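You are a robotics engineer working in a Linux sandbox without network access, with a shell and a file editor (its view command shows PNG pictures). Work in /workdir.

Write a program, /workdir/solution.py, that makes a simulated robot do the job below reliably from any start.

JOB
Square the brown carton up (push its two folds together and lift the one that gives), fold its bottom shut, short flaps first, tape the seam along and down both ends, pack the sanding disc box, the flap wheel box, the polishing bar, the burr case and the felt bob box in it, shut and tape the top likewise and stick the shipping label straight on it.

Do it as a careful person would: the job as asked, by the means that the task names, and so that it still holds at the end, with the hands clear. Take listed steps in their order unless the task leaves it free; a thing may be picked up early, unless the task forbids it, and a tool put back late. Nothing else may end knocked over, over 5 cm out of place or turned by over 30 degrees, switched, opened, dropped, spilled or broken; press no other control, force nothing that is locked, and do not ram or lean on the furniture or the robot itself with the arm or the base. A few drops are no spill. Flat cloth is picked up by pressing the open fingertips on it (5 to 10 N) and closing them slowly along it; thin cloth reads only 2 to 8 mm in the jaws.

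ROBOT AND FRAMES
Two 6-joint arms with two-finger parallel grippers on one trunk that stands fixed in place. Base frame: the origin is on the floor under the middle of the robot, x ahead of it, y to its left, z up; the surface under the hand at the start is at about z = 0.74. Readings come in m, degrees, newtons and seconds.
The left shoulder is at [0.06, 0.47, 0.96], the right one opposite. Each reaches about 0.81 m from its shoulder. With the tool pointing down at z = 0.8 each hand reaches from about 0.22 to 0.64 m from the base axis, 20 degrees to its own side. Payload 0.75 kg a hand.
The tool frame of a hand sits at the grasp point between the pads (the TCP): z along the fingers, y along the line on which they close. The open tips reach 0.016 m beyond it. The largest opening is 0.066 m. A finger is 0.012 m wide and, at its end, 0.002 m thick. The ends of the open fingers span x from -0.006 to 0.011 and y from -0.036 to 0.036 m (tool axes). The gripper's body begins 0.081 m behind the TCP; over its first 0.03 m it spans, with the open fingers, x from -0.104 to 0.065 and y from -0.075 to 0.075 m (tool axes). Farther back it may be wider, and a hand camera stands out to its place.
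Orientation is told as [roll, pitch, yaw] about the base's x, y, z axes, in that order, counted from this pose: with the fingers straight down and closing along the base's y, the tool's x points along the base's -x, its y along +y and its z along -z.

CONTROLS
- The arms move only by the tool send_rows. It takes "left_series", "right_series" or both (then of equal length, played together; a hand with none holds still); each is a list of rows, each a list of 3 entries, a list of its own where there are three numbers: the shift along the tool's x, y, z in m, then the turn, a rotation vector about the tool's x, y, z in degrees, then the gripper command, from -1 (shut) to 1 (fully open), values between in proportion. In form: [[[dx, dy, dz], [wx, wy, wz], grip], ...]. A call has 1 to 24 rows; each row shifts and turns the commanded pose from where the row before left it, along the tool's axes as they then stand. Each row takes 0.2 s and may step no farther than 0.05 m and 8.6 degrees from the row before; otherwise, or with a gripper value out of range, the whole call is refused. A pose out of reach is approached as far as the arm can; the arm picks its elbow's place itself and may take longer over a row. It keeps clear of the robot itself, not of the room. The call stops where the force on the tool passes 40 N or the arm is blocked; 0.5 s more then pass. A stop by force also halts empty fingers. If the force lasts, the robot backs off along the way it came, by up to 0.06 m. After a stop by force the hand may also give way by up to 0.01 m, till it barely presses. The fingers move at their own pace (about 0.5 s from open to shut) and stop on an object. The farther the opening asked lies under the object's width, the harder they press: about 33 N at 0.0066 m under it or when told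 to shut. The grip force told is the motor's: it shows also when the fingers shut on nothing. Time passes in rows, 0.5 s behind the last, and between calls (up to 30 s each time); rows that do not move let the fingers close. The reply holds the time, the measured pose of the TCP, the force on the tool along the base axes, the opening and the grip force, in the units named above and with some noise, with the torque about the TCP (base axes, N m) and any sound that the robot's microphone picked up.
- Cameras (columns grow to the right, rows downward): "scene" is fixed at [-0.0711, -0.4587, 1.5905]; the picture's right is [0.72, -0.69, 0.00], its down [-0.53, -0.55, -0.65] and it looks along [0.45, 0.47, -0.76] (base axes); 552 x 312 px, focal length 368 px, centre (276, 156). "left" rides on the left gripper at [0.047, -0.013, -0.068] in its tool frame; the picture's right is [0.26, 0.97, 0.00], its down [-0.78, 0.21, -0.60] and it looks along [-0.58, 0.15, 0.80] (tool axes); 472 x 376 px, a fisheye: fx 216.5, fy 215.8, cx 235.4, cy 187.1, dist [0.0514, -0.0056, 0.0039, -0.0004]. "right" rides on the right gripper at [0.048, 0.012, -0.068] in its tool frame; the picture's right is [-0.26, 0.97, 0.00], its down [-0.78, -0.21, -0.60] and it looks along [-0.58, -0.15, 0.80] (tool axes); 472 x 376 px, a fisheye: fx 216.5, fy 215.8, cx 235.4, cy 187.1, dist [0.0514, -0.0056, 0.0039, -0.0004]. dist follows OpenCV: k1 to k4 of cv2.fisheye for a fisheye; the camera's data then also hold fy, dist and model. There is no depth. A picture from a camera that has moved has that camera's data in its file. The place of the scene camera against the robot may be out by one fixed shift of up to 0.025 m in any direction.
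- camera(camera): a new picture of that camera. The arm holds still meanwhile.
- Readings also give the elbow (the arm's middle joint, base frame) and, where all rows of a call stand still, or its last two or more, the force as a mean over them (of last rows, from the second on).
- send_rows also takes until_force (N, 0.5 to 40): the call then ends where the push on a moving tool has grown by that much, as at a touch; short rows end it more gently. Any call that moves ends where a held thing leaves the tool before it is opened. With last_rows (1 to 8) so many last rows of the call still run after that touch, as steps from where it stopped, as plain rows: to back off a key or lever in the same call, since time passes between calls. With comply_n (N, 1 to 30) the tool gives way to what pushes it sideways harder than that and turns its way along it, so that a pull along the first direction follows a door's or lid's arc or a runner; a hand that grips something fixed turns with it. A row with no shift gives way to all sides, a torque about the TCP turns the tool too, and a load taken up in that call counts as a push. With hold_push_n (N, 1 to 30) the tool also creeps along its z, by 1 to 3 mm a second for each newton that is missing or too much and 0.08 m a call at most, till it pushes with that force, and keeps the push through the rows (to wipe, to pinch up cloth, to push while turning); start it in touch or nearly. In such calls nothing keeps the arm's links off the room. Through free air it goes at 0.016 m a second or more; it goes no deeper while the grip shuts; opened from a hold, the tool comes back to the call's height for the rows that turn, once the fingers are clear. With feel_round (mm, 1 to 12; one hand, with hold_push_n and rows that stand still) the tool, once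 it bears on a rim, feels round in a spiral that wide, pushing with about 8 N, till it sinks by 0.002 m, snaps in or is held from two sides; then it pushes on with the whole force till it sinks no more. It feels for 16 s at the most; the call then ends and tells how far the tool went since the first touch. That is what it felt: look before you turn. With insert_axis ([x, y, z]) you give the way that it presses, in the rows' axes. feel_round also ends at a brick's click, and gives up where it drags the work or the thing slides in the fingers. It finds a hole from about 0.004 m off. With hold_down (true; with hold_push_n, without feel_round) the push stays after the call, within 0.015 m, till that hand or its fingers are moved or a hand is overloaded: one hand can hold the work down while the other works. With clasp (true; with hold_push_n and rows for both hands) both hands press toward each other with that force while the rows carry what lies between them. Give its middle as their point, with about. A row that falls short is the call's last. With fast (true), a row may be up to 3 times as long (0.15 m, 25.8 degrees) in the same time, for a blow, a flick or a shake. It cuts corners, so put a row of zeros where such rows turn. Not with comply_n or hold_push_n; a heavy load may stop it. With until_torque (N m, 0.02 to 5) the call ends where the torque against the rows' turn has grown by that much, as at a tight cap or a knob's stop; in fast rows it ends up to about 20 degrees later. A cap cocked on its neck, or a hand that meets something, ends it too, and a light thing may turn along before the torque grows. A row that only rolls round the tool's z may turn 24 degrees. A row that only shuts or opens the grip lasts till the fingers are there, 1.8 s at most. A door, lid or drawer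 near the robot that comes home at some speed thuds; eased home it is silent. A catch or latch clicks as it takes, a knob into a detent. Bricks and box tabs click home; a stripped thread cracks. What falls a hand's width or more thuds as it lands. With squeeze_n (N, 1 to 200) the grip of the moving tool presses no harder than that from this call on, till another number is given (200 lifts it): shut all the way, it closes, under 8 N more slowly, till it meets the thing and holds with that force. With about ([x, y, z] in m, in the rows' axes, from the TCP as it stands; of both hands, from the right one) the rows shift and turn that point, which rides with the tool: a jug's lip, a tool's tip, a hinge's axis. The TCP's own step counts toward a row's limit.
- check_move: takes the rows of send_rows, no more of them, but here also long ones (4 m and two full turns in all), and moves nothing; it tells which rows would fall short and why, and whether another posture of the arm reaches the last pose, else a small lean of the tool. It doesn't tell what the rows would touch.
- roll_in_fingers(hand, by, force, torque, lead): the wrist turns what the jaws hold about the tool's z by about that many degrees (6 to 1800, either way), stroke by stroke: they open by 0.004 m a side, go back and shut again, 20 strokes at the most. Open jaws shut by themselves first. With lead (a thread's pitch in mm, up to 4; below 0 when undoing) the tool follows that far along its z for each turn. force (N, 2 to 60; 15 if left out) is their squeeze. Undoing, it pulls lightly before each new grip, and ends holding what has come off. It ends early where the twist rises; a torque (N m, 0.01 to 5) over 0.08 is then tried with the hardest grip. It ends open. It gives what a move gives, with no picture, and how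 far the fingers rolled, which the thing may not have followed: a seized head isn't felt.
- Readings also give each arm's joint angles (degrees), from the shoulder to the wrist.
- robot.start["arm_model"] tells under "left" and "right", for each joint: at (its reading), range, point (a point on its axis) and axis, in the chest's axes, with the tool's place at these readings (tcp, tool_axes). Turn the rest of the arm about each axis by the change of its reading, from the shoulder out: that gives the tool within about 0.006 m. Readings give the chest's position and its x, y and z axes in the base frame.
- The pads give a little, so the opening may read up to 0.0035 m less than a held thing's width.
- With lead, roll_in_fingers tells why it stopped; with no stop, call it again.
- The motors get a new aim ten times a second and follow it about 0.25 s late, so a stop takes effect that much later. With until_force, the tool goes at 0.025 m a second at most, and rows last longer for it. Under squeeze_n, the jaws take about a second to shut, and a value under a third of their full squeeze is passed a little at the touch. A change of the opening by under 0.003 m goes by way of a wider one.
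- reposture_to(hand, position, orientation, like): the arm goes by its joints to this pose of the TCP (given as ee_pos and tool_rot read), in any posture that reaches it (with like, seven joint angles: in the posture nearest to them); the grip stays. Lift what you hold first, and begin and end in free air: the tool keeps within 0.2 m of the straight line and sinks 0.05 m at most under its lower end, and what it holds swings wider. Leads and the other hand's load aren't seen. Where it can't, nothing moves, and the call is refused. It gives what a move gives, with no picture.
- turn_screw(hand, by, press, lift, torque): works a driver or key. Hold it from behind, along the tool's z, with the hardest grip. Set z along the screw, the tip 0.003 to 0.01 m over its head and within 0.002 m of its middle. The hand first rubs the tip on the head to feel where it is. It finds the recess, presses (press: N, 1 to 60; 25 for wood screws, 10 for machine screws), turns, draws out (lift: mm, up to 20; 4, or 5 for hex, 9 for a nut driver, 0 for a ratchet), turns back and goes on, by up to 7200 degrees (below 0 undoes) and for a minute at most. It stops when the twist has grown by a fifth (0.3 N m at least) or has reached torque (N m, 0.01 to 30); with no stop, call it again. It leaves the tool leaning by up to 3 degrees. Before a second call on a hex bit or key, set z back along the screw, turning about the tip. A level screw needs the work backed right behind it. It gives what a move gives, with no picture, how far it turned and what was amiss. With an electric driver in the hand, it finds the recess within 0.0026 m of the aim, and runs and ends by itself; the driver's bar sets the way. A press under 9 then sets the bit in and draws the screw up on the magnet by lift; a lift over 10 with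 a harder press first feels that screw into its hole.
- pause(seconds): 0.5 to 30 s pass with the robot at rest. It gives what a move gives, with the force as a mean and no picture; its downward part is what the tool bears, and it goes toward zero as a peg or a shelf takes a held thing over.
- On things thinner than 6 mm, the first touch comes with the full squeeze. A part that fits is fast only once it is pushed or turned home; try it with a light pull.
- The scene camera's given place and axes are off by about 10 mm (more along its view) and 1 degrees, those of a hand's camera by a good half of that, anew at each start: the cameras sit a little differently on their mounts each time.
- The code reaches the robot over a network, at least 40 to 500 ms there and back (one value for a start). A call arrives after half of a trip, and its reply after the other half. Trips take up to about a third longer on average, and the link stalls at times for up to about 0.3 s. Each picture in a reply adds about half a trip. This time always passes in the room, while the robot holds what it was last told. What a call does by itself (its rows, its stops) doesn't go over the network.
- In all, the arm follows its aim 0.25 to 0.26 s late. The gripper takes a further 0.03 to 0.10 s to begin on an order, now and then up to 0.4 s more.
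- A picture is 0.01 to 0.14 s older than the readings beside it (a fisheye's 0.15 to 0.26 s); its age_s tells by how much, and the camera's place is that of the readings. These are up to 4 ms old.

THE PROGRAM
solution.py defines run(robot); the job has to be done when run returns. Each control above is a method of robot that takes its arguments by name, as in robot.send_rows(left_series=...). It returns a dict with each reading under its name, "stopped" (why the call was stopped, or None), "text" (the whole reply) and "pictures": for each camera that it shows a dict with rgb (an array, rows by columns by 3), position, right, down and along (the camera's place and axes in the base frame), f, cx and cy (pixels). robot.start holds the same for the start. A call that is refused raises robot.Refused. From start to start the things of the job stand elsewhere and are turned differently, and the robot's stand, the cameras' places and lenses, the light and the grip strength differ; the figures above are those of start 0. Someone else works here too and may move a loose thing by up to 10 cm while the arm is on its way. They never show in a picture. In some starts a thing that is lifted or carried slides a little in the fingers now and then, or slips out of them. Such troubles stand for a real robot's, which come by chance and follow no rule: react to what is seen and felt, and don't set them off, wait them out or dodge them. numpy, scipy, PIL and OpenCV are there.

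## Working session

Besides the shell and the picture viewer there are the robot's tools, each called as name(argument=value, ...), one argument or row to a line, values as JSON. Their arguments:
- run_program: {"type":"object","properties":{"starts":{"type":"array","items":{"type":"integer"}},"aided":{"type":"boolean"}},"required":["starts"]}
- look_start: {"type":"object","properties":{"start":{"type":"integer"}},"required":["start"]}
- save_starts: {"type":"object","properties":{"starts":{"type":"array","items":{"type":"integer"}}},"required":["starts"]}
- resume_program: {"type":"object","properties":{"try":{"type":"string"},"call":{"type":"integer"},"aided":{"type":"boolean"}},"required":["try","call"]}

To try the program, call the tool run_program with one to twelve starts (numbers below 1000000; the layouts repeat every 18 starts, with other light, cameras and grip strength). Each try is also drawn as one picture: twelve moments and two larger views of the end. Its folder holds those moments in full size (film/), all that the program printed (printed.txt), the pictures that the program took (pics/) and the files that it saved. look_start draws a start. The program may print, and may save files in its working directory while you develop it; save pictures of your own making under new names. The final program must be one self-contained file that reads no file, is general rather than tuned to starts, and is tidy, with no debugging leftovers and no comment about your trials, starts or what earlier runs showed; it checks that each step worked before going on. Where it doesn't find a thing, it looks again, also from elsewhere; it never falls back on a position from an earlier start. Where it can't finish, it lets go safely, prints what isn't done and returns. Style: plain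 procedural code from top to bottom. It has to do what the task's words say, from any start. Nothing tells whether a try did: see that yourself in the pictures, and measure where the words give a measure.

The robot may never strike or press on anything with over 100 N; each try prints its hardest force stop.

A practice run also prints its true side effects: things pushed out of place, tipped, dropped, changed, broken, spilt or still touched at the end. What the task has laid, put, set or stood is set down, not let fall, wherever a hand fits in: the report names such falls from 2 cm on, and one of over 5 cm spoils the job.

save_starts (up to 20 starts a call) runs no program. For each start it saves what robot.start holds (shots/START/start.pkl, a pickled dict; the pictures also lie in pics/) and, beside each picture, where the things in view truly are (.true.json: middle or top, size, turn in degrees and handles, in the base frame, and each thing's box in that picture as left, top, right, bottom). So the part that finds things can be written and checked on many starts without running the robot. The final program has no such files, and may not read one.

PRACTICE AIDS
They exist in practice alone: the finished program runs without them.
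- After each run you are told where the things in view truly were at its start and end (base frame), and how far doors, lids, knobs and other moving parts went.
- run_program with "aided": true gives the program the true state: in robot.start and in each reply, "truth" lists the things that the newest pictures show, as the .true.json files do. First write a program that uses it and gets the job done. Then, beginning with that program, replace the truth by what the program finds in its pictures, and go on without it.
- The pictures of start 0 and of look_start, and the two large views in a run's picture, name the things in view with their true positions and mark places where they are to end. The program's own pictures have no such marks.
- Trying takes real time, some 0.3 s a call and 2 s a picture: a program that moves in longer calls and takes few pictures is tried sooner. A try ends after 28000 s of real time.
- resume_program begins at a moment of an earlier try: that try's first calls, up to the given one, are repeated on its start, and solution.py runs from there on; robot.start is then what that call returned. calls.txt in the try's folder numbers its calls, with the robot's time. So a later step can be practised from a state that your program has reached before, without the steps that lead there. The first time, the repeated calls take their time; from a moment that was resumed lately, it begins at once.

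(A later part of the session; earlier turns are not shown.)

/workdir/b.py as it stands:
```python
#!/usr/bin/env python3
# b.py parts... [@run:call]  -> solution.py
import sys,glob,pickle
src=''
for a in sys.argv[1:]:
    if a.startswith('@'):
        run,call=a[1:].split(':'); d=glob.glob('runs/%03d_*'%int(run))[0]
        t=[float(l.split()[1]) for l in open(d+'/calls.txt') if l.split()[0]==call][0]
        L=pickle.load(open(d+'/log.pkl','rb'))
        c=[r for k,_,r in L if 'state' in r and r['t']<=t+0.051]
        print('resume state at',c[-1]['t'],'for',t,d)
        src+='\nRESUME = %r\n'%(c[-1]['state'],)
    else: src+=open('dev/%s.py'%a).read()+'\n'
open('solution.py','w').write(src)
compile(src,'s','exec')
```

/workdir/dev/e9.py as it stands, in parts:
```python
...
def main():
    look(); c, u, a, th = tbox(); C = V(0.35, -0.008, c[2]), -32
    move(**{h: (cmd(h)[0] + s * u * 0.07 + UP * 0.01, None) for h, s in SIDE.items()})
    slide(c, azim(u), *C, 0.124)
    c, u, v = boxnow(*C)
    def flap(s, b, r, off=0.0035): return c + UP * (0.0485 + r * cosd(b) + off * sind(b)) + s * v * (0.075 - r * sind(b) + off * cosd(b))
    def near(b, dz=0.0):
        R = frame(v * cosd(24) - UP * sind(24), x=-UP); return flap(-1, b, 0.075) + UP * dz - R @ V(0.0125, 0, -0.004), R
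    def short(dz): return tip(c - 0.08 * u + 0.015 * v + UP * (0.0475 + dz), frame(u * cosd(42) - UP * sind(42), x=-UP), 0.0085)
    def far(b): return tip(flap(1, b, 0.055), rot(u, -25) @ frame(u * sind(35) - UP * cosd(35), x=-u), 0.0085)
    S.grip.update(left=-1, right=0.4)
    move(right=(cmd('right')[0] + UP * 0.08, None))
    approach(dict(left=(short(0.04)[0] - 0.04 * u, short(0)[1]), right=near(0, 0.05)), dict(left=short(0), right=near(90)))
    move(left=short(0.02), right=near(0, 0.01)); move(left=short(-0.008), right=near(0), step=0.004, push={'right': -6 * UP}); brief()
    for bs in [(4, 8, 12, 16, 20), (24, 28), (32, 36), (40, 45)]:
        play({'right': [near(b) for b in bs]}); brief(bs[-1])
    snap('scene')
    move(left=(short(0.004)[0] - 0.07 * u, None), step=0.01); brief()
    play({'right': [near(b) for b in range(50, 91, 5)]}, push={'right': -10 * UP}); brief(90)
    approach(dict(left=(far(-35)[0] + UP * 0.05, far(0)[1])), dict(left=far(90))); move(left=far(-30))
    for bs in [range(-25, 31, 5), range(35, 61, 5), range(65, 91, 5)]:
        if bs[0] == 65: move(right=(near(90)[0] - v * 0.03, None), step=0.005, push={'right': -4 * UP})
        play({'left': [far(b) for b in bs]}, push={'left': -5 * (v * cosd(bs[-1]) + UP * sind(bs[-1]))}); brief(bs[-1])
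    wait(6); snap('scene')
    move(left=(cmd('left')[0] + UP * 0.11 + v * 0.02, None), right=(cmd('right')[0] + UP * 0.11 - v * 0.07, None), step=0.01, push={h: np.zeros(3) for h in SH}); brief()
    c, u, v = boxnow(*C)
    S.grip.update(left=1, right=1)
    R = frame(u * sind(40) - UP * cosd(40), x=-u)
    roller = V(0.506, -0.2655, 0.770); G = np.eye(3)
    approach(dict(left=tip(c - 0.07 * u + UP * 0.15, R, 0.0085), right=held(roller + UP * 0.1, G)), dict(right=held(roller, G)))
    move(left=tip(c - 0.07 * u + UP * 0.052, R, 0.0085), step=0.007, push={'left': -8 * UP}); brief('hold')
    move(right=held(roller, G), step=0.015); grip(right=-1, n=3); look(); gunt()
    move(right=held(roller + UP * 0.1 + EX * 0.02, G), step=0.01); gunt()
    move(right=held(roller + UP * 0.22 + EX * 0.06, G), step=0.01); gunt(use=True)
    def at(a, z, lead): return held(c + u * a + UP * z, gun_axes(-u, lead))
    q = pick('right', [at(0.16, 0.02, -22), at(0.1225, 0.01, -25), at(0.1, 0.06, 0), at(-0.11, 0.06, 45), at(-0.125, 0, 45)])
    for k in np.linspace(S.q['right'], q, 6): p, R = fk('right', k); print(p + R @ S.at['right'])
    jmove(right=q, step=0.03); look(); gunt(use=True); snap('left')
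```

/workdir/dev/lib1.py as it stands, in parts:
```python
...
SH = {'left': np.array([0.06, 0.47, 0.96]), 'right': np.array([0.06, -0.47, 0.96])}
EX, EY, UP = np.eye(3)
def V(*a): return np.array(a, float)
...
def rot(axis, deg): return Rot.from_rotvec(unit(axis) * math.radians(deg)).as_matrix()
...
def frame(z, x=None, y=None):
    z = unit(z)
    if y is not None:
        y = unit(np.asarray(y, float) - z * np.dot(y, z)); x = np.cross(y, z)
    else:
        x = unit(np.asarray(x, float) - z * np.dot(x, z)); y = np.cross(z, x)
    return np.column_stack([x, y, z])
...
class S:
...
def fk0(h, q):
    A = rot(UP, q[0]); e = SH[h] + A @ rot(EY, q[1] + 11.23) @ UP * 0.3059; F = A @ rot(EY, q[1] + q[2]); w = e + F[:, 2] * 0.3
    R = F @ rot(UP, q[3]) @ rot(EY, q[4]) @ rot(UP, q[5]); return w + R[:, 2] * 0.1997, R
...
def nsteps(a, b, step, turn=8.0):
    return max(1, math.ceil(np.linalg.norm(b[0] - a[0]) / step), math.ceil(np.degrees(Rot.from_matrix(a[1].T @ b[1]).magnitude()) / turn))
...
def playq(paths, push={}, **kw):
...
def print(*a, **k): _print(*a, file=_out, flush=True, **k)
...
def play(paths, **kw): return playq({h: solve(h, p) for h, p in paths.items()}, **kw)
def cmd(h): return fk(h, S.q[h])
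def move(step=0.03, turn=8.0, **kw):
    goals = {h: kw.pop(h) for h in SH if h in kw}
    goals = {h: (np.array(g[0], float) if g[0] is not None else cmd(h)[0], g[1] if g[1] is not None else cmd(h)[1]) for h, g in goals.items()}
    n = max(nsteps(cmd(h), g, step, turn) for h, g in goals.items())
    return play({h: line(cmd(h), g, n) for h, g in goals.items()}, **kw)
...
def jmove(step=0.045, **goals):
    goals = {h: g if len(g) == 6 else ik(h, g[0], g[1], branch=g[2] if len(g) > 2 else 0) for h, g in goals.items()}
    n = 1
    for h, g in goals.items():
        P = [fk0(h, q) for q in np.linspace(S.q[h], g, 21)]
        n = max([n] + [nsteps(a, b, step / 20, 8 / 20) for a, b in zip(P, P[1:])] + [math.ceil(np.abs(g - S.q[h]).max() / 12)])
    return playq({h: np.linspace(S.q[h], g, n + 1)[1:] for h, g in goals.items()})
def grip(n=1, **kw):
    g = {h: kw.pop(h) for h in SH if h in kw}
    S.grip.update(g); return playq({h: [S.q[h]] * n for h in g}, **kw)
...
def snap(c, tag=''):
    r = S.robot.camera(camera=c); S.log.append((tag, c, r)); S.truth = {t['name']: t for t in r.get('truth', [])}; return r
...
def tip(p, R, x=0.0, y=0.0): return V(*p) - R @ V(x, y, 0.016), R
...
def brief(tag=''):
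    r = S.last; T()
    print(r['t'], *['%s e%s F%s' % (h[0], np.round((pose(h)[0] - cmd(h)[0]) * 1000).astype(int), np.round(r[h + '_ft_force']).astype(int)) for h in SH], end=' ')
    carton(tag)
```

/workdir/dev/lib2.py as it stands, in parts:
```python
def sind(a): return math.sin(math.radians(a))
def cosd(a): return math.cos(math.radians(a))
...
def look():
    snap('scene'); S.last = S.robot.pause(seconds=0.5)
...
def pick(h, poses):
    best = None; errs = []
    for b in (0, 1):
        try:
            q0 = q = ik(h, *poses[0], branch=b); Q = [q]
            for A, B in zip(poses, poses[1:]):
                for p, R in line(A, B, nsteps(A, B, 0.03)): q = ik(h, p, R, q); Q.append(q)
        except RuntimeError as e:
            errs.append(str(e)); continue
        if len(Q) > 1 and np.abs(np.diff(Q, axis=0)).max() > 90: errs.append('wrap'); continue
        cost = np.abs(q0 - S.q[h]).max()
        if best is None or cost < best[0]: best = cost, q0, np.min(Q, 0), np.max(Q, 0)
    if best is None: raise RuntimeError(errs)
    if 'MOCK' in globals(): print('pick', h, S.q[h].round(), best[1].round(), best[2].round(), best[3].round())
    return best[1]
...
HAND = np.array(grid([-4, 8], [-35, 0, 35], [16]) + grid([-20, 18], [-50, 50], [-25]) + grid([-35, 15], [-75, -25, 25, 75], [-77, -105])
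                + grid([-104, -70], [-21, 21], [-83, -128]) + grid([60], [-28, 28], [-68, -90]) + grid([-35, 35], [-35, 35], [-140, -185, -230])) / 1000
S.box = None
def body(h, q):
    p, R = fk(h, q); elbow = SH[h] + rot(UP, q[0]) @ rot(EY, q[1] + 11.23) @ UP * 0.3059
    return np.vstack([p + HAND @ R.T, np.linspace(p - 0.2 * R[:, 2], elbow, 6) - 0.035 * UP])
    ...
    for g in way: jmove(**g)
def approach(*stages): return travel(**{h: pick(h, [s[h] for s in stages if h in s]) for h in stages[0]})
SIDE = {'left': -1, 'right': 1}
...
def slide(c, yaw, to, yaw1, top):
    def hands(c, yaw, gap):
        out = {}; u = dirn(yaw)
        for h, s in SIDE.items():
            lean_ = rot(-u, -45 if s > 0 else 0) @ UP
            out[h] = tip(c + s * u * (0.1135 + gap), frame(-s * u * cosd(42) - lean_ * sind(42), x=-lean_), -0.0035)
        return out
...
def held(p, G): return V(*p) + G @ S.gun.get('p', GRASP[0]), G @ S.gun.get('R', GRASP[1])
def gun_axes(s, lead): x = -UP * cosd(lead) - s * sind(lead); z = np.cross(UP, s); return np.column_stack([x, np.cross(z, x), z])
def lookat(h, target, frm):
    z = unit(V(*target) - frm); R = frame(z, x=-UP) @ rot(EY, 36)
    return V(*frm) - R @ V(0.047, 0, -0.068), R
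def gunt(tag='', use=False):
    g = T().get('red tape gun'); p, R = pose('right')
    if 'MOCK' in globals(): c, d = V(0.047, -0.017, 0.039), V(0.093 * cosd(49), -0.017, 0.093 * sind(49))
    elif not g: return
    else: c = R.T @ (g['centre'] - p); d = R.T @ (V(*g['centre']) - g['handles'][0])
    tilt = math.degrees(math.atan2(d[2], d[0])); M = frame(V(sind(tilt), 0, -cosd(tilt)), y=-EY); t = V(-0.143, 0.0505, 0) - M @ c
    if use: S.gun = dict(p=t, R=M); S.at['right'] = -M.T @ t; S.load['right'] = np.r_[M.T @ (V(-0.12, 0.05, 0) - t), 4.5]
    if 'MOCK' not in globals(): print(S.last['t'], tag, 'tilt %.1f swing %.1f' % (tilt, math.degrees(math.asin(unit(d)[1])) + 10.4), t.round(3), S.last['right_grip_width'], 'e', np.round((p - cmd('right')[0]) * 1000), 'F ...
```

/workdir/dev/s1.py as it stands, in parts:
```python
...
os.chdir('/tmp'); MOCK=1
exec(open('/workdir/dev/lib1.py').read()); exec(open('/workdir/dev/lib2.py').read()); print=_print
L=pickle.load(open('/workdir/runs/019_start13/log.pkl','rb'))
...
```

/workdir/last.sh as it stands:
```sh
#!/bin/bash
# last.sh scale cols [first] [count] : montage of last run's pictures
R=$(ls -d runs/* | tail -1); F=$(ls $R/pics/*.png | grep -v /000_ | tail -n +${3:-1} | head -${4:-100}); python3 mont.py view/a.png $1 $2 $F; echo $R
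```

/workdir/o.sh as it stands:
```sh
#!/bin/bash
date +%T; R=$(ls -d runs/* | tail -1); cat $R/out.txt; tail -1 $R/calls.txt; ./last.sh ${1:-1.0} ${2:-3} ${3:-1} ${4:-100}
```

View /workdir/view/a.png

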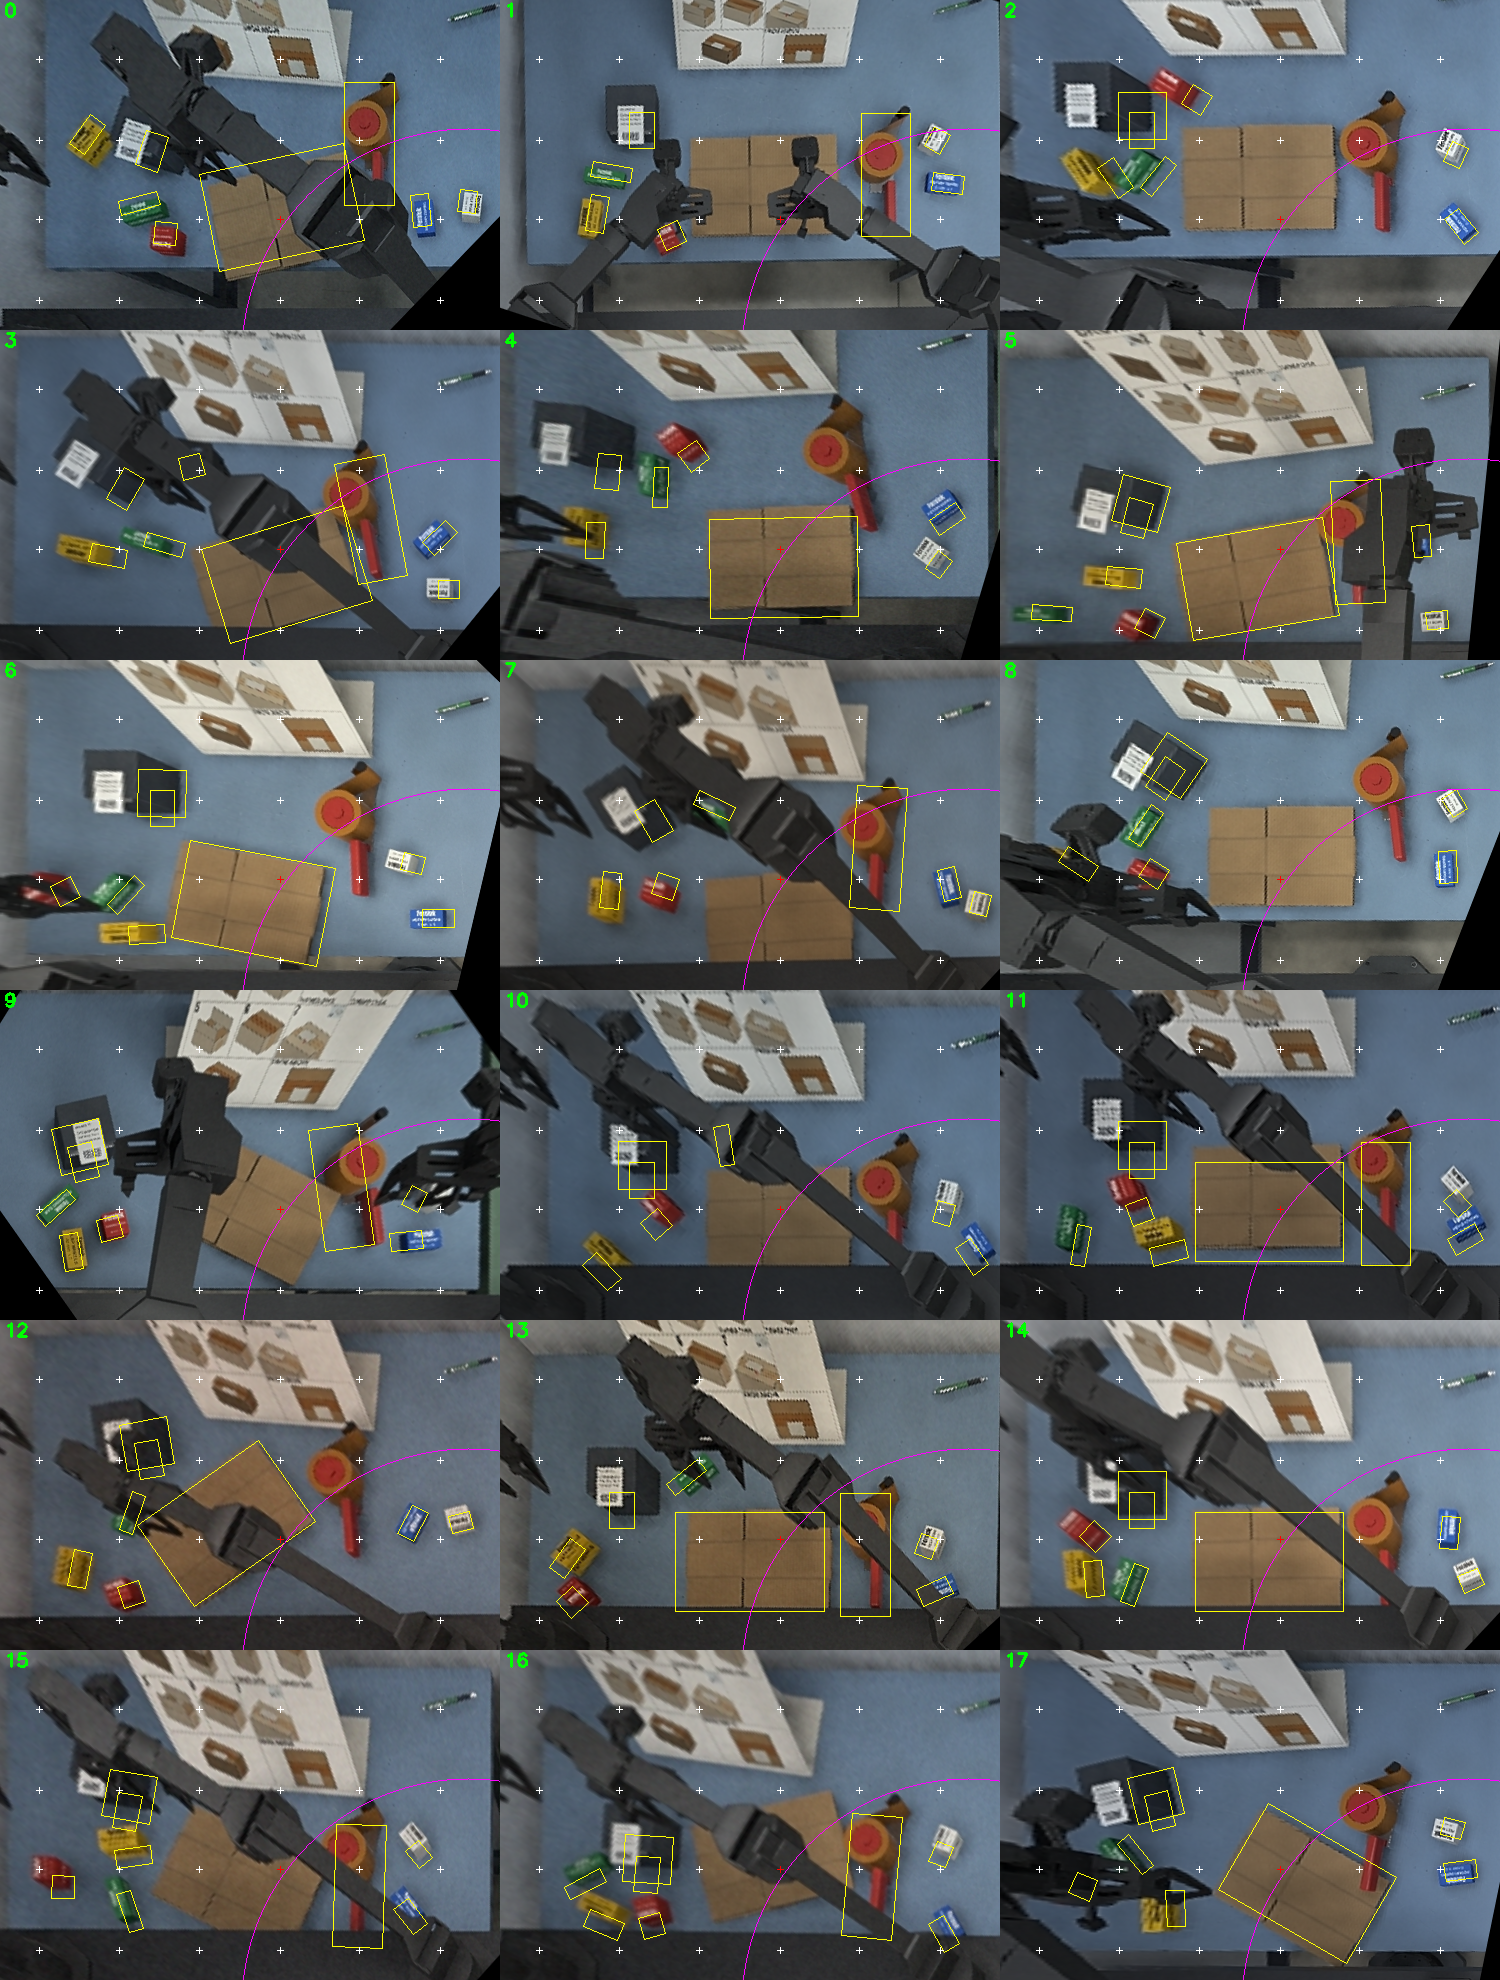

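```bash
cd /workdir && python3 - <<'EOF'
s=open('dev/e9.py').read()
s=s.replace("V(0.35, -0.008, c[2]), -32","V(0.345, -0.008, c[2]), -28")
s=s.replace("    approach(dict(left=(far(-35)[0] + UP * 0.05, far(0)[1])), dict(left=far(90))); move(left=far(-30))",
"    move(left=(cmd('left')[0] + v * 0.11 + UP * 0.02, None)); move(left=far(-35))")
s=s[:s.index("    move(right=held(roller, G), step=0.015); grip")]
s=s.replace("roller = V(0.506, -0.2655, 0.770)","roller = V(0.514, -0.2655, 0.770)")
s+='''    move(right=held(roller, G), step=0.015); grip(right=-1, n=3, squeeze_n=16); look(); gunt()
    move(right=held(roller + UP * 0.1 + EX * 0.025, G), step=0.01); gunt()
    move(right=held(roller + UP * 0.19 + EX * 0.06, G), step=0.01); gunt(); grip(right=-1, n=3, squeeze_n=200); gunt(use=True)
    def at(a, z, lead): return held(c + u * a + UP * z - 0.005 * v, gun_axes(-u, lead))
    move(right=(V(0.38, -0.2, 1.05), None))
    move(right=at(0.16, 0.02, 0)); gunt(use=True)
    move(right=at(0.135, 0.0, -6), step=0.01); gunt()
    move(right=at(0.1255, 0.0, -6), step=0.002, push={'right': -3 * u}); gunt(); brief()
    move(right=at(0.1255, 0.048, -3), step=0.005); gunt()
    play({'right': [at(0.1135 + 0.012 * cosd(k), 0.050 + 0.012 * sind(k), -3 + k * 10 / 90) for k in range(15, 91, 15)]}, push={'right': -4 * UP}); gunt()
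    move(right=at(0.04, 0.062, 7), step=0.006); gunt(); brief(); snap('left'); snap('scene')
    move(left=(cmd('left')[0] + UP * 0.02, None), step=0.004, push={'left': 0 * u}); brief('left up')
    move(left=(cmd('left')[0] + UP * 0.02 - u * 0.06, None))
    jmove(left=pick('left', [lookat('left', c - u * 0.11 + UP * 0.02, c - u * 0.2 + v * 0.2 + UP * 0.06)])); brief(); snap('left')
    move(right=at(-0.11, 0.062, 40), step=0.006); gunt(); brief(); snap('left'); snap('scene')
    play({'right': [at(-0.1135 - 0.012 * sind(k), 0.050 + 0.012 * cosd(k), 40 + k * 12 / 90) for k in range(15, 91, 15)]}, push={'right': 2 * u}); gunt(); brief()
    move(right=at(-0.1255, -0.01, 52), step=0.005); gunt(); brief(); snap('left')
    for k in (1, 2, 3, 4):
        move(right=at(-0.1255 - 0.003 * k, -0.01 - 0.002 * k, 52 - 8 * k), step=0.01); gunt(); brief(); snap('left')
'''
open('dev/e9.py','w').write(s)
s=open('dev/lib2.py').read()
s=s.replace("c, d = V(0.047, -0.017, 0.039), V(0.093 * cosd(49), -0.017, 0.093 * sind(49))","c, d = V(0.043, -0.017, 0.032), V(0.093 * cosd(47), -0.017, 0.093 * sind(47))")
open('dev/lib2.py','w').write(s)
EOF
./b.py lib1 lib2 e9 @17:79; ./dry.py 17:79 | cut -c1-200 | grep -v ' l e'
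```

```text
resume state at 182.5 for 183.8 runs/017_start13
pick left [-22.   3. 120. 123. -55. -72.] [-23.   8. 123. 117. -51. -63.] [ -84.    8.  120. -102.  -51.  -63.] [-23.  18. 134. 117. -13.  67.]
pick right [  33.    8.  112. -125.  -47.   89.] [ 45.   6. 135. -29. -23. -32.] [  28.    6.   64. -120.  -80.  -44.] [ 50.  52. 135. -15. -23.  16.]
travel 2 0.005 [0.02 0.02 0.02 0.02]
[ 0.345 -0.008  0.864] -28.0 89.5
pick left [ -90.    7.  121. -114.  -48.   78.] [ -83.    5.  116. -119.  -46.   91.] [ -83.    5.  114. -119.  -46.   86.] [ -78.   13.  116. -113.  -40.   91.]
pick right [  25.   51.   40. -121.  -95.   37.] [ 56.  -6. 122. -82.  -6.  78.] [ 56.  -6. 114. -82. -20.  13.] [ 57.  20. 122. -17.  -6.  78.]
travel 1 0.003 [ 0.02    0.02    0.02   -0.0054]
Traceback (most recent call last):
  File "/workdir/solution.py", line 137, in run
    try: main()
         ~~~~^^
  File "/workdir/solution.py", line 281, in main
    move(left=(cmd('left')[0] + v * 0.11 + UP * 0.02, None)); move(left=far(-35))
                                                              ~~~~^^^^^^^^^^^^^^^
  File "/workdir/solution.py", line 115, in move
    return play({h: line(cmd(h), g, n) for h, g in goals.items()}, **kw)
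  File "/workdir/solution.py", line 109, in play
    def play(paths, **kw): return playq({h: solve(h, p) for h, p in paths.items()}, **kw)
                                            ~~~~~^^^^^^
  File "/workdir/solution.py", line 107, in solve
    q = ik(h, p, R, q); out.append(q)
  File "/workdir/solution.py", line 44, in ik
    if (q < QLO).any() or (q > QHI).any(): raise RuntimeError('limit %s %s %s' % (h, p, q))
                                           ^^^^^^^^^^^^^^^^^^^^^^^^^^^^^^^^^^^^^^^^^^^^^^^^
RuntimeError: limit left [0.398  0.0964 0.9718] [-44.652    7.8491 108.2102 158.5596 -26.3623 176.889 ]

 time 42.9
```

```bash
cd /workdir && python3 - <<'EOF'
s=open('dev/lib2.py').read()
s=s.replace("cost = np.abs(q0 - S.q[h]).max()","cost = b")
s=s.replace("lean_ = rot(-u, -45 if s > 0 else 0) @ UP","lean_ = rot(-u, -25 if s > 0 else 0) @ UP")
open('dev/lib2.py','w').write(s)
s=open('dev/e9.py').read()
a=s.index("    def near(b"); b=s.index("    def short")
s=s[:a]+"    def near(b, dz=0.0): return tip(flap(-1, b, 0.055) + UP * dz, frame(v * cosd(58) - UP * sind(58), x=-UP), -0.0035 if b < 58 else 0.0085)\n"+s[b:]
s=s.replace("right=near(0, 0.05))","right=near(-25, 0.05))").replace("right=near(0, 0.01))","right=near(-20))").replace(", push={'right': -6 * UP}); brief()","); brief()")
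s=s.replace("push={'right': -10 * UP}); brief(90)","push={'right': -5 * UP}); brief(90)")
open('dev/e9.py','w').write(s)
EOF
./b.py lib1 lib2 e9 @17:79; ./dry.py 17:79 | cut -c1-200 | grep -v ' l e'
```

```text
resume state at 182.5 for 183.8 runs/017_start13
pick left [-22.   3. 120. 123. -55. -72.] [-23.   8. 123. 117. -51. -63.] [ -84.    8.  120. -102.  -51.  -63.] [-23.  18. 134. 117. -13.  67.]
pick right [  33.    8.  112. -125.  -47.   89.] [  40.    6.  128.   91.   23. -142.] [  30.    6.   46.   48.   22. -165.] [  45.   58.  128.  115.   91. -137.]
travel 2 0.014 [0.02 0.02 0.02 0.02]
Traceback (most recent call last):
  File "/workdir/solution.py", line 137, in run
    try: main()
         ~~~~^^
  File "/workdir/solution.py", line 265, in main
    slide(c, azim(u), *C, 0.124)
    ~~~~~^^^^^^^^^^^^^^^^^^^^^^^
  File "/workdir/solution.py", line 242, in slide
    move(**hands(to + UP * 0.06, yaw1, 0.04), step=0.015); brief('slid'); S.box = to, rot(UP, yaw1), V(0.114, 0.079, top)
    ~~~~^^^^^^^^^^^^^^^^^^^^^^^^^^^^^^^^^^^^^^^^^^^^^^^^^
  File "/workdir/solution.py", line 115, in move
    return play({h: line(cmd(h), g, n) for h, g in goals.items()}, **kw)
  File "/workdir/solution.py", line 109, in play
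    def play(paths, **kw): return playq({h: solve(h, p) for h, p in paths.items()}, **kw)
                                            ~~~~~^^^^^^
  File "/workdir/solution.py", line 107, in solve
    q = ik(h, p, R, q); out.append(q)
  File "/workdir/solution.py", line 42, in ik
    if not qs: raise RuntimeError('out of reach %s %s' % (h, p))
               ^^^^^^^^^^^^^^^^^^^^^^^^^^^^^^^^^^^^^^^^^^^^^^^^^
RuntimeError: out of reach right [ 0.4915 -0.0898  0.9313]

 time 19.6
```

```bash
cd /workdir && python3 - <<'EOF'
s=open('dev/lib2.py').read()
s=s.replace("lean_ = rot(-u, -25 if s > 0 else 0) @ UP\n            out[h] = tip(c + s * u * (0.1135 + gap), frame(-s * u * cosd(42) - lean_ * sind(42)","lean_ = rot(-u, -25 if s > 0 else 0) @ UP\n            out[h] = tip(c + s * u * (0.1135 + gap), frame(-s * u * cosd(55) - lean_ * sind(55)")
open('dev/lib2.py','w').write(s)
EOF
./b.py lib1 lib2 e9 @17:79; ./dry.py 17:79 | cut -c1-200 | grep -v ' l e'
```

```text
resume state at 182.5 for 183.8 runs/017_start13
pick left [-22.   3. 120. 123. -55. -72.] [-29.   7. 117. -42.  47.  94.] [-80.   7. 113. -49.  10. -83.] [-29.  17. 125.  50.  47.  98.]
pick right [  33.    8.  112. -125.  -47.   89.] [ 46.   5. 122.  29.  15. -77.] [  33.    5.   61.   29.    8. -138.] [ 50.  48. 122.  57.  77. -77.]
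travel 2 0.014 [0.02 0.02 0.02 0.02]
[ 0.345 -0.008  0.864] -28.0 89.5
Traceback (most recent call last):
  File "/workdir/solution.py", line 137, in run
    try: main()
         ~~~~^^
  File "/workdir/solution.py", line 272, in main
    move(right=(cmd('right')[0] + UP * 0.08, None))
    ~~~~^^^^^^^^^^^^^^^^^^^^^^^^^^^^^^^^^^^^^^^^^^^
  File "/workdir/solution.py", line 115, in move
    return play({h: line(cmd(h), g, n) for h, g in goals.items()}, **kw)
  File "/workdir/solution.py", line 109, in play
    def play(paths, **kw): return playq({h: solve(h, p) for h, p in paths.items()}, **kw)
                                            ~~~~~^^^^^^
  File "/workdir/solution.py", line 107, in solve
    q = ik(h, p, R, q); out.append(q)
  File "/workdir/solution.py", line 42, in ik
    if not qs: raise RuntimeError('out of reach %s %s' % (h, p))
               ^^^^^^^^^^^^^^^^^^^^^^^^^^^^^^^^^^^^^^^^^^^^^^^^^
RuntimeError: out of reach right [ 0.489  -0.0899  1.0141]

 time 22.2
```

```bash
cd /workdir && python3 - <<'EOF'
s=open('dev/lib2.py').read()
a=s.index("def body(h, q):"); b=s.index("def approach(")
s=s[:a]+'''S.carried = {h: np.zeros((0, 3)) for h in SH}
def spin(axis, deg):
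    c, s = np.cos(np.radians(deg)), np.sin(np.radians(deg)); R = np.zeros(np.shape(deg) + (3, 3)); i, j = (axis + 1) % 3, (axis + 2) % 3
    R[..., axis, axis], R[..., i, i], R[..., j, j], R[..., j, i], R[..., i, j] = 1, c, c, s, -s
    return R
def body(h, Q):
    Q = np.atleast_2d(Q) + S.dq[h]; A = spin(2, Q[:, 0]); F = A @ spin(1, Q[:, 1] + Q[:, 2])
    elbow = SH[h] + S.base[h] + 0.3059 * (A @ spin(1, Q[:, 1] + 11.23))[:, :, 2]; wrist = elbow + 0.3 * F[:, :, 2]
    R = F @ spin(2, Q[:, 3]) @ spin(1, Q[:, 4]) @ spin(2, Q[:, 5])
    hand = wrist[:, None] + (np.vstack([HAND, S.carried[h]]) + 0.1997 * UP) @ R.transpose(0, 2, 1)
    return np.concatenate([hand, np.linspace(wrist, elbow, 7, axis=1) - 0.03 * UP], axis=1)
def clearance(Q):
    B = {h: body(h, Q.get(h, S.q[h])) for h in SH}; P = np.concatenate([B[h] for h in Q], axis=1)
    d = [P[..., 2].min(1) - 0.82, np.maximum(0.63 - P[..., 0], P[..., 2] - 1.01).min(1), np.maximum(P[..., 0] - 0.2, P[..., 2] - 0.87).min(1)]
    a, b = B['left'], B['right']
    d.append(np.sqrt(((a * a).sum(2)[:, :, None] + (b * b).sum(2)[:, None] - 2 * a @ b.transpose(0, 2, 1)).min((1, 2))) - 0.04)
    if S.box is not None: d += [(np.abs((B[h] - S.box[0]) @ S.box[1]) - S.box[2]).max(2).min(1) for h in Q]
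    return np.stack(d, 1)
def travel(**goals):
    hs = list(goals); a, b = np.array([S.q[h] for h in hs]), np.array([goals[h] for h in hs])
    def lack(way):
        Q = np.concatenate([np.linspace(p, q, 12) for p, q in zip([a] + way, way + [b])])
        c = clearance({h: Q[:, i] for i, h in enumerate(hs)})
        gone = np.r_[0, np.abs(np.diff(Q, axis=0)).max((1, 2)).cumsum()][:, None] * 0.0007
        return max(0, (np.minimum(0.02, np.minimum(c[0] + gone, c[-1] + gone[-1] - gone) - 0.004) - c).max())
    rng = np.random.default_rng(0); best = lack([]), []
    for k in range(600):
        if best[0] == 0: break
        ts = [rng.uniform(0.2, 0.8)] if k % 2 else [rng.uniform(0, 0.3), rng.uniform(0.7, 1)]
        way = [np.clip(a + (b - a) * t + (rng.normal(size=a.shape) * [12, 10, 14, 8, 10, 5] - [0, 22, 0, 0, 0, 0]) * min(1.6, 0.4 + k / 100), [-120, -60, 30, -170, -100, -170], QHI) for t in ts]
        best = min(best, (lack(way), way), key=lambda w: w[0])
    if 'MOCK' in globals() or best[0] > 0: print('travel', len(best[1]), k, round(best[0], 3))
    paths = {h: [] for h in hs}
    for p, q in zip([a] + best[1], best[1] + [b]):
        n = max(jsteps(h, p[i], q[i]) for i, h in enumerate(hs))
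        for i, h in enumerate(hs): paths[h] += list(np.linspace(p[i], q[i], n + 1)[1:])
    return playq(paths)
def jsteps(h, p, q, step=0.045):
    P = [fk0(h, k) for k in np.linspace(p, q, 11)]
    return max([nsteps(a, b, step / 10, 8 / 10) for a, b in zip(P, P[1:])] + [math.ceil(np.abs(q - p).max() / 12)])
'''+s[b:]
open('dev/lib2.py','w').write(s)
s=open('dev/e9.py').read()
s=s.replace("    move(right=(cmd('right')[0] + UP * 0.08, None))\n","")
open('dev/e9.py','w').write(s)
EOF
./b.py lib1 lib2 e9 @17:79; time ./dry.py 17:79 | cut -c1-200 | grep -v ' l e'
```

```text
resume state at 182.5 for 183.8 runs/017_start13
pick left [-22.   3. 120. 123. -55. -72.] [-29.   7. 117. -42.  47.  94.] [-80.   7. 113. -49.  10. -83.] [-29.  17. 125.  50.  47.  98.]
pick right [  33.    8.  112. -125.  -47.   89.] [ 46.   5. 122.  29.  15. -77.] [  33.    5.   61.   29.    8. -138.] [ 50.  48. 122.  57.  77. -77.]
travel 2 1 0
[ 0.345 -0.008  0.864] -28.0 89.5
pick left [-85.   7. 115.  43.  45. -78.] [-83.   5. 116.  61.  44. -89.] [-83.   5. 114.  61.  37. -94.] [-78.  13. 116.  67.  44. -89.]
pick right [  29.   51.   43.   39.   90. -131.] [ 57.  -4. 107.   1.  46.  -6.] [57. -4. 97.  1. 35. -6.] [ 58.  18. 107.   1.  46.  -5.]
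travel 2 15 0
[ 0.345 -0.008  0.864] -28.0 89.5
pick left [-54.   8.  93.  -4.  36. -27.] [-75.   9.  94.  37.  53. -58.] [-75.   9.  94.  37.  53. -58.] [-75.   9.  94.  37.  53. -58.]
pick right [ 57.  -6. 106.   1.  50.  -6.] [  43.   11.  115.   -3.   55. -135.] [  43.   11.  115.   -3.   38. -135.] [  43.   25.  119.   -3.   55. -135.]
travel 2 1 0
pick left [-82.   6. 110.  46.  47. -75.] [-37.  -4. 139. -66.  37. 113.] [-37.  -4. 139. -66.  37. 113.] [-37.  -4. 139. -66.  37. 113.]
 time 132.0
real	0m1.817s
user	0m1.391s
sys	0m0.090s
```

resume_program(
  try="017_start13",
  call=79,
  aided=true,
)

```text
start 13: the program ran to its end; ended at 300 s after 56 calls; force stops 0; side effects: to carton left top is still touched; to carton front top is still touched; to gun is still touched; to carton left bottom is still touched; to carton back bottom is still touched; picture: runs/023_start13/film.png
truly, at the start (base frame, m): brown carton middle [0.345, 0.15, 0.742], turned -90.0 degrees; sanding disc box middle [0.244, 0.519, 0.759], turned 133.0 degrees; brown carton inside top [0.303, 0.15, 0.818], turned -90.0 degrees; flap wheel box middle [0.354, 0.532, 0.758], turned -36.0 degrees; polishing bar middle [0.556, 0.234, 0.753], turned 130.0 degrees; burr case middle [0.271, -0.387, 0.751], turned 114.0 degrees; felt bob box middle [0.384, -0.366, 0.757], turned -19.0 degrees; shipping label middle [0.473, 0.395, 0.815], turned -90.0 degrees; brown carton back wall middle [0.345, 0.0, 0.751], turned to 178.0 degrees (shut 90.0, open 0.0); brown carton back top flap middle [0.431, 0.0, 0.751], turned to 0.0 degrees (shut 90.0, open 0.0); brown carton back bottom flap middle [0.259, 0.0, 0.751], turned to 0.0 degrees (shut 90.0, open 0.0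); brown carton front top flap middle [0.431, 0.15, 0.742], turned to 0.0 degrees (shut 90.0, open 0.0); brown carton left wall middle [0.345, 0.185, 0.748], turned to 2.0 degrees (shut 90.0, open 0.0); brown carton front bottom flap middle [0.259, 0.15, 0.742], turned to 0.0 degrees (shut 90.0, open 0.0); brown carton left top flap middle [0.428, 0.185, 0.748], turned to 0.0 degrees (shut 90.0, open 0.0); red tape gun middle [0.363, -0.215, 0.769], turned 0.0 degrees
truly, at the end (base frame, m): brown carton middle [0.226, 0.209, 0.922], turned -88.0 degrees; sanding disc box middle [0.244, 0.519, 0.759], turned 133.0 degrees; brown carton inside top [0.314, 0.213, 0.926], turned -88.0 degrees; flap wheel box middle [0.354, 0.532, 0.758], turned -36.0 degrees; polishing bar middle [0.556, 0.234, 0.753], turned 130.0 degrees; burr case middle [0.271, -0.387, 0.751], turned 114.0 degrees; felt bob box middle [0.384, -0.366, 0.757], turned -19.0 degrees; shipping label middle [0.473, 0.395, 0.815], turned -90.0 degrees; brown carton left bottom flap middle [0.302, 0.286, 0.904], turned to 119.9 degrees (shut 90.0, open 0.0); brown carton back bottom flap middle [0.402, 0.211, 0.932], turned to 0.7 degrees (shut 90.0, open 0.0); brown carton back wall middle [0.365, 0.202, 0.855], turned to 92.5 degrees (shut 90.0, open 0.0); red tape gun middle [0.452, 0.008, 1.061], turned -46.0 degrees; brown carton left wall middle [0.291, 0.317, 0.878], turned to 87.5 degrees (shut 90.0, open 0.0); brown carton front bottom flap middle [0.263, 0.217, 0.999], turned to -1.1 degrees (shut 90.0, open 0.0); brown carton right bottom flap middle [0.322, 0.137, 0.94], turned to 80.1 degrees (shut 90.0, open 0.0); brown carton back top flap middle [0.321, 0.194, 0.781], turned to 9.6 degrees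 (shut 90.0, open 0.0)
truly, parts that move: brown carton back wall turns from 90 (shut) to 0 (open) degrees: 178 at the start, 90.5 to 178 on the way, 92.5 at the end; brown carton back top flap turns from 90 (shut) to 0 (open) degrees: 0 at the start, 0 to 9.6 on the way, 9.6 at the end; brown carton back bottom flap turns from 90 (shut) to 0 (open) degrees: 0 at the start, -1.3 to 0.8 on the way, 0.7 at the end; brown carton front top flap turns from 90 (shut) to 0 (open) degrees: 0 at the start, -0.5 to 6.2 on the way, 6.2 at the end; brown carton left wall turns from 90 (shut) to 0 (open) degrees: 2 at the start, 2 to 89.5 on the way, 87.5 at the end; brown carton front bottom flap turns from 90 (shut) to 0 (open) degrees: 0 at the start, -1.1 to 1.6 on the way, -1.1 at the end; brown carton left top flap turns from 90 (shut) to 0 (open) degrees: 0 at the start, 0 to 0 on the way, -0 at the end; brown carton left bottom flap turns from 90 (shut) to 0 (open) degrees: 81.3 at the start, 81.2 to 119.9 on the way, 119.9 at the end
```

```bash
cd /workdir && ./o.sh 0.9 4 2 | cut -c1-170
```

```text
23:43:19
205.0 l e[ 2  1 -9] F[ 1  0 -2] r e[ 1 -1 -3] F[-9 -5  0] slid lbf=81 lw=87 rbf=81 rw=87 [([0.31, -0.072, 0.864], -26.0, 90)]
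[ 0.3462 -0.0033  0.864 ] -26.120860259842992 87.4
214.5 l e[ 5  2 -2] F[ 0 -2  4] r e[-1 -1 -1] F[-3 -5  0]  lbf=103 lw=87 rbf=81 rw=87 [([0.31, -0.072, 0.864], -26.0, 90)]
216.4 l e[ 5  2 -4] F[0 0 4] r e[-1 -1 -1] F[-3 -5 -1] 20 fbf=2 lbf=104 lw=87 rbf=81 rw=87 [([0.323, -0.056, 0.864], -21.0, 90)]
217.6 l e[ 5  2 -4] F[ 1 -1  4] r e[-1 -1 -1] F[-3 -5 -1] 28 fbf=2 lbf=104 lw=87 rbf=80 rw=87 [([0.325, -0.05, 0.864], -19.0, 90)]
218.8 l e[ 5  3 -5] F[ 1 -1  4] r e[-1 -2 -1] F[-3 -4  0] 36 fbf=2 lbf=104 lw=87 rbf=80 rw=87 [([0.327, -0.042, 0.864], -18.0, 90)]
220.0 l e[ 4  3 -5] F[1 0 3] r e[-1 -2 -2] F[-2 -4  1] 45 lbf=104 lw=87 rbf=80 rw=87 [([0.327, -0.035, 0.864], -18.0, 90)]
222.9 l e[ 1  1 -6] F[ 0 -6 -1] r e[-1 -1 -1] F[-3 -4  1]  lbf=91 lw=87 rbf=80 rw=87 [([0.322, -0.032, 0.864], -18.0, 90)]
225.5 l e[ 0  2 -6] F[ 0 -5 -2] r e[ -5  -6 -17] F[0 1 2] 90 lbf=82 lw=88 rbf=80 rw=88 [([0.325, -0.008, 0.864], -21.0, 90)]
232.7 l e[ -6  -1 -14] F[-2  5 -1] r e[ -6  -6 -20] F[ 0 -1  2] 30 lbf=82 lw=88 rbf=80 rw=88 [([0.352, -0.009, 0.864], -34.0, 90)]
234.7 l e[ -4   2 -20] F[-3  5 -1] r e[ -7  -6 -21] F[1 0 2] 60 lbf=82 lw=88 rbf=80 rw=88 [([0.352, -0.009, 0.864], -34.0, 90)]
238.9 l e[ -2   3 -14] F[-1  1  9] r e[ -4  -5 -13] F[ 2  5 -2] 90 lbf=87 lw=87 rbf=80 rw=87 [([0.35, -0.011, 0.864], -35.0, 89)]
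249.8 l e[  2   1 -10] F[ 0 -1 -2] r e[-1 -2  3] F[ 0  1 -3]  lbf=81 lw=88 rbf=80 rw=88 [([0.35, -0.009, 0.864], -35.0, 90)]
[0.396  0.0526 0.864 ] -34.507055276467426 87.6
259.7 l e[ -4   6 -20] F[ 1 -2  4] r e[-1 -1 -4] F[0 0 1] hold lbf=113 lw=88 rbf=80 rw=88 [([0.35, -0.009, 0.864], -35.0, 90)]
266.9  tilt -0.3 swing -1.2 [-0.187  0.032 -0.009] 0.0219 e [-3. -2. -4.] F [0.9, -1.4, 5.5]
270.0  tilt 32.8 swing -0.1 [-0.195  0.033 -0.011] 0.022 e [-1.  1. -3.] F [0.8, 0.3, -7.6]
272.8  tilt 48.2 swing -0.3 [-0.198  0.032 -0.013] 0.0219 e [-2. -0. -8.] F [1.5, 0.3, -7.5]
274.2  tilt 48.0 swing -0.4 [-0.198  0.032 -0.013] 0.0218 e [-1. -1. -5.] F [0.8, 0.7, -7.3]
280.0  tilt 46.8 swing 0.1 [-0.201  0.032 -0.011] 0.0218 e [-2. -1.  5.] F [-8.0, -6.2, -6.7]
281.4  tilt 47.5 swing 0.5 [-0.2    0.032 -0.011] 0.0218 e [ 1. -0. -6.] F [10.4, 8.7, -2.1]
283.2  tilt 47.3 swing -0.1 [-0.199  0.033 -0.011] 0.0218 e [-7.  7. -6.] F [11.0, 7.9, -1.7]
283.2 l e[ -4   8 -25] F[0 0 2] r e[-7  7 -6] F[11  8 -2]  lbf=110 lw=87 rbf=80 [([0.333, 0.003, 0.864], -35.0, 90)]
286.3  tilt 47.5 swing 0.4 [-0.199  0.032 -0.011] 0.0218 e [-9.  7.  6.] F [-9.2, -7.1, -8.9]
288.3  tilt 47.2 swing 0.3 [-0.199  0.032 -0.011] 0.0218 e [ -0.   2. -19.] F [10.3, 9.8, 0.5]
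291.8  tilt 47.2 swing 0.4 [-0.199  0.032 -0.011] 0.0218 e [  2.   1. -18.] F [6.6, 8.3, -3.3]
291.8 l e[ -4   8 -26] F[0 1 1] r e[  2   1 -18] F[ 7  8 -3]  lbf=81 lw=87 rbf=80 rw=87 [([0.281, 0.041, 0.864], -34.0, 90)]
294.6 l e[-2  0 -7] F[ 0  0 -3] r e[  0   2 -18] F[ 5  7 -2] left up lbf=81 lw=87 rbf=80 rw=87 [([0.281, 0.04, 0.864], -34.0, 90)]
299.8 l e[ 7 -2 10] F[ 5 -1 17] r e[ -1   2 -16] F[ 3  5 -3]  ftf=6 lbf=120 lw=88 rbf=80 rw=88 [([0.226, 0.209, 0.921], -88.0, 116)]
Traceback (most recent call last):
  File "solution.py", line 137, in run
    try: main()
         ~~~~^^
  File "solution.py", line 324, in main
    move(right=at(-0.11, 0.062, 40), step=0.006); gunt(); brief(); snap('left'); snap('scene')
    ~~~~^^^^^^^^^^^^^^^^^^^^^^^^^^^^^^^^^^^^^^^^
  File "solution.py", line 115, in move
    return play({h: line(cmd(h), g, n) for h, g in goals.items()}, **kw)
  File "solution.py", line 109, in play
    def play(paths, **kw): return playq({h: solve(h, p) for h, p in paths.items()}, **kw)
                                            ~~~~~^^^^^^
  File "solution.py", line 107, in solve
    q = ik(h, p, R, q); out.append(q)
  File "solution.py", line 42, in ik
    if not qs: raise RuntimeError('out of reach %s %s' % (h, p))
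               ^^^^^^^^^^^^^^^^^^^^^^^^^^^^^^^^^^^^^^^^^^^^^^^^^
RuntimeError: out of reach right [0.3111 0.1184 1.1121]

135 300.1 s camera
runs/023_start13
```

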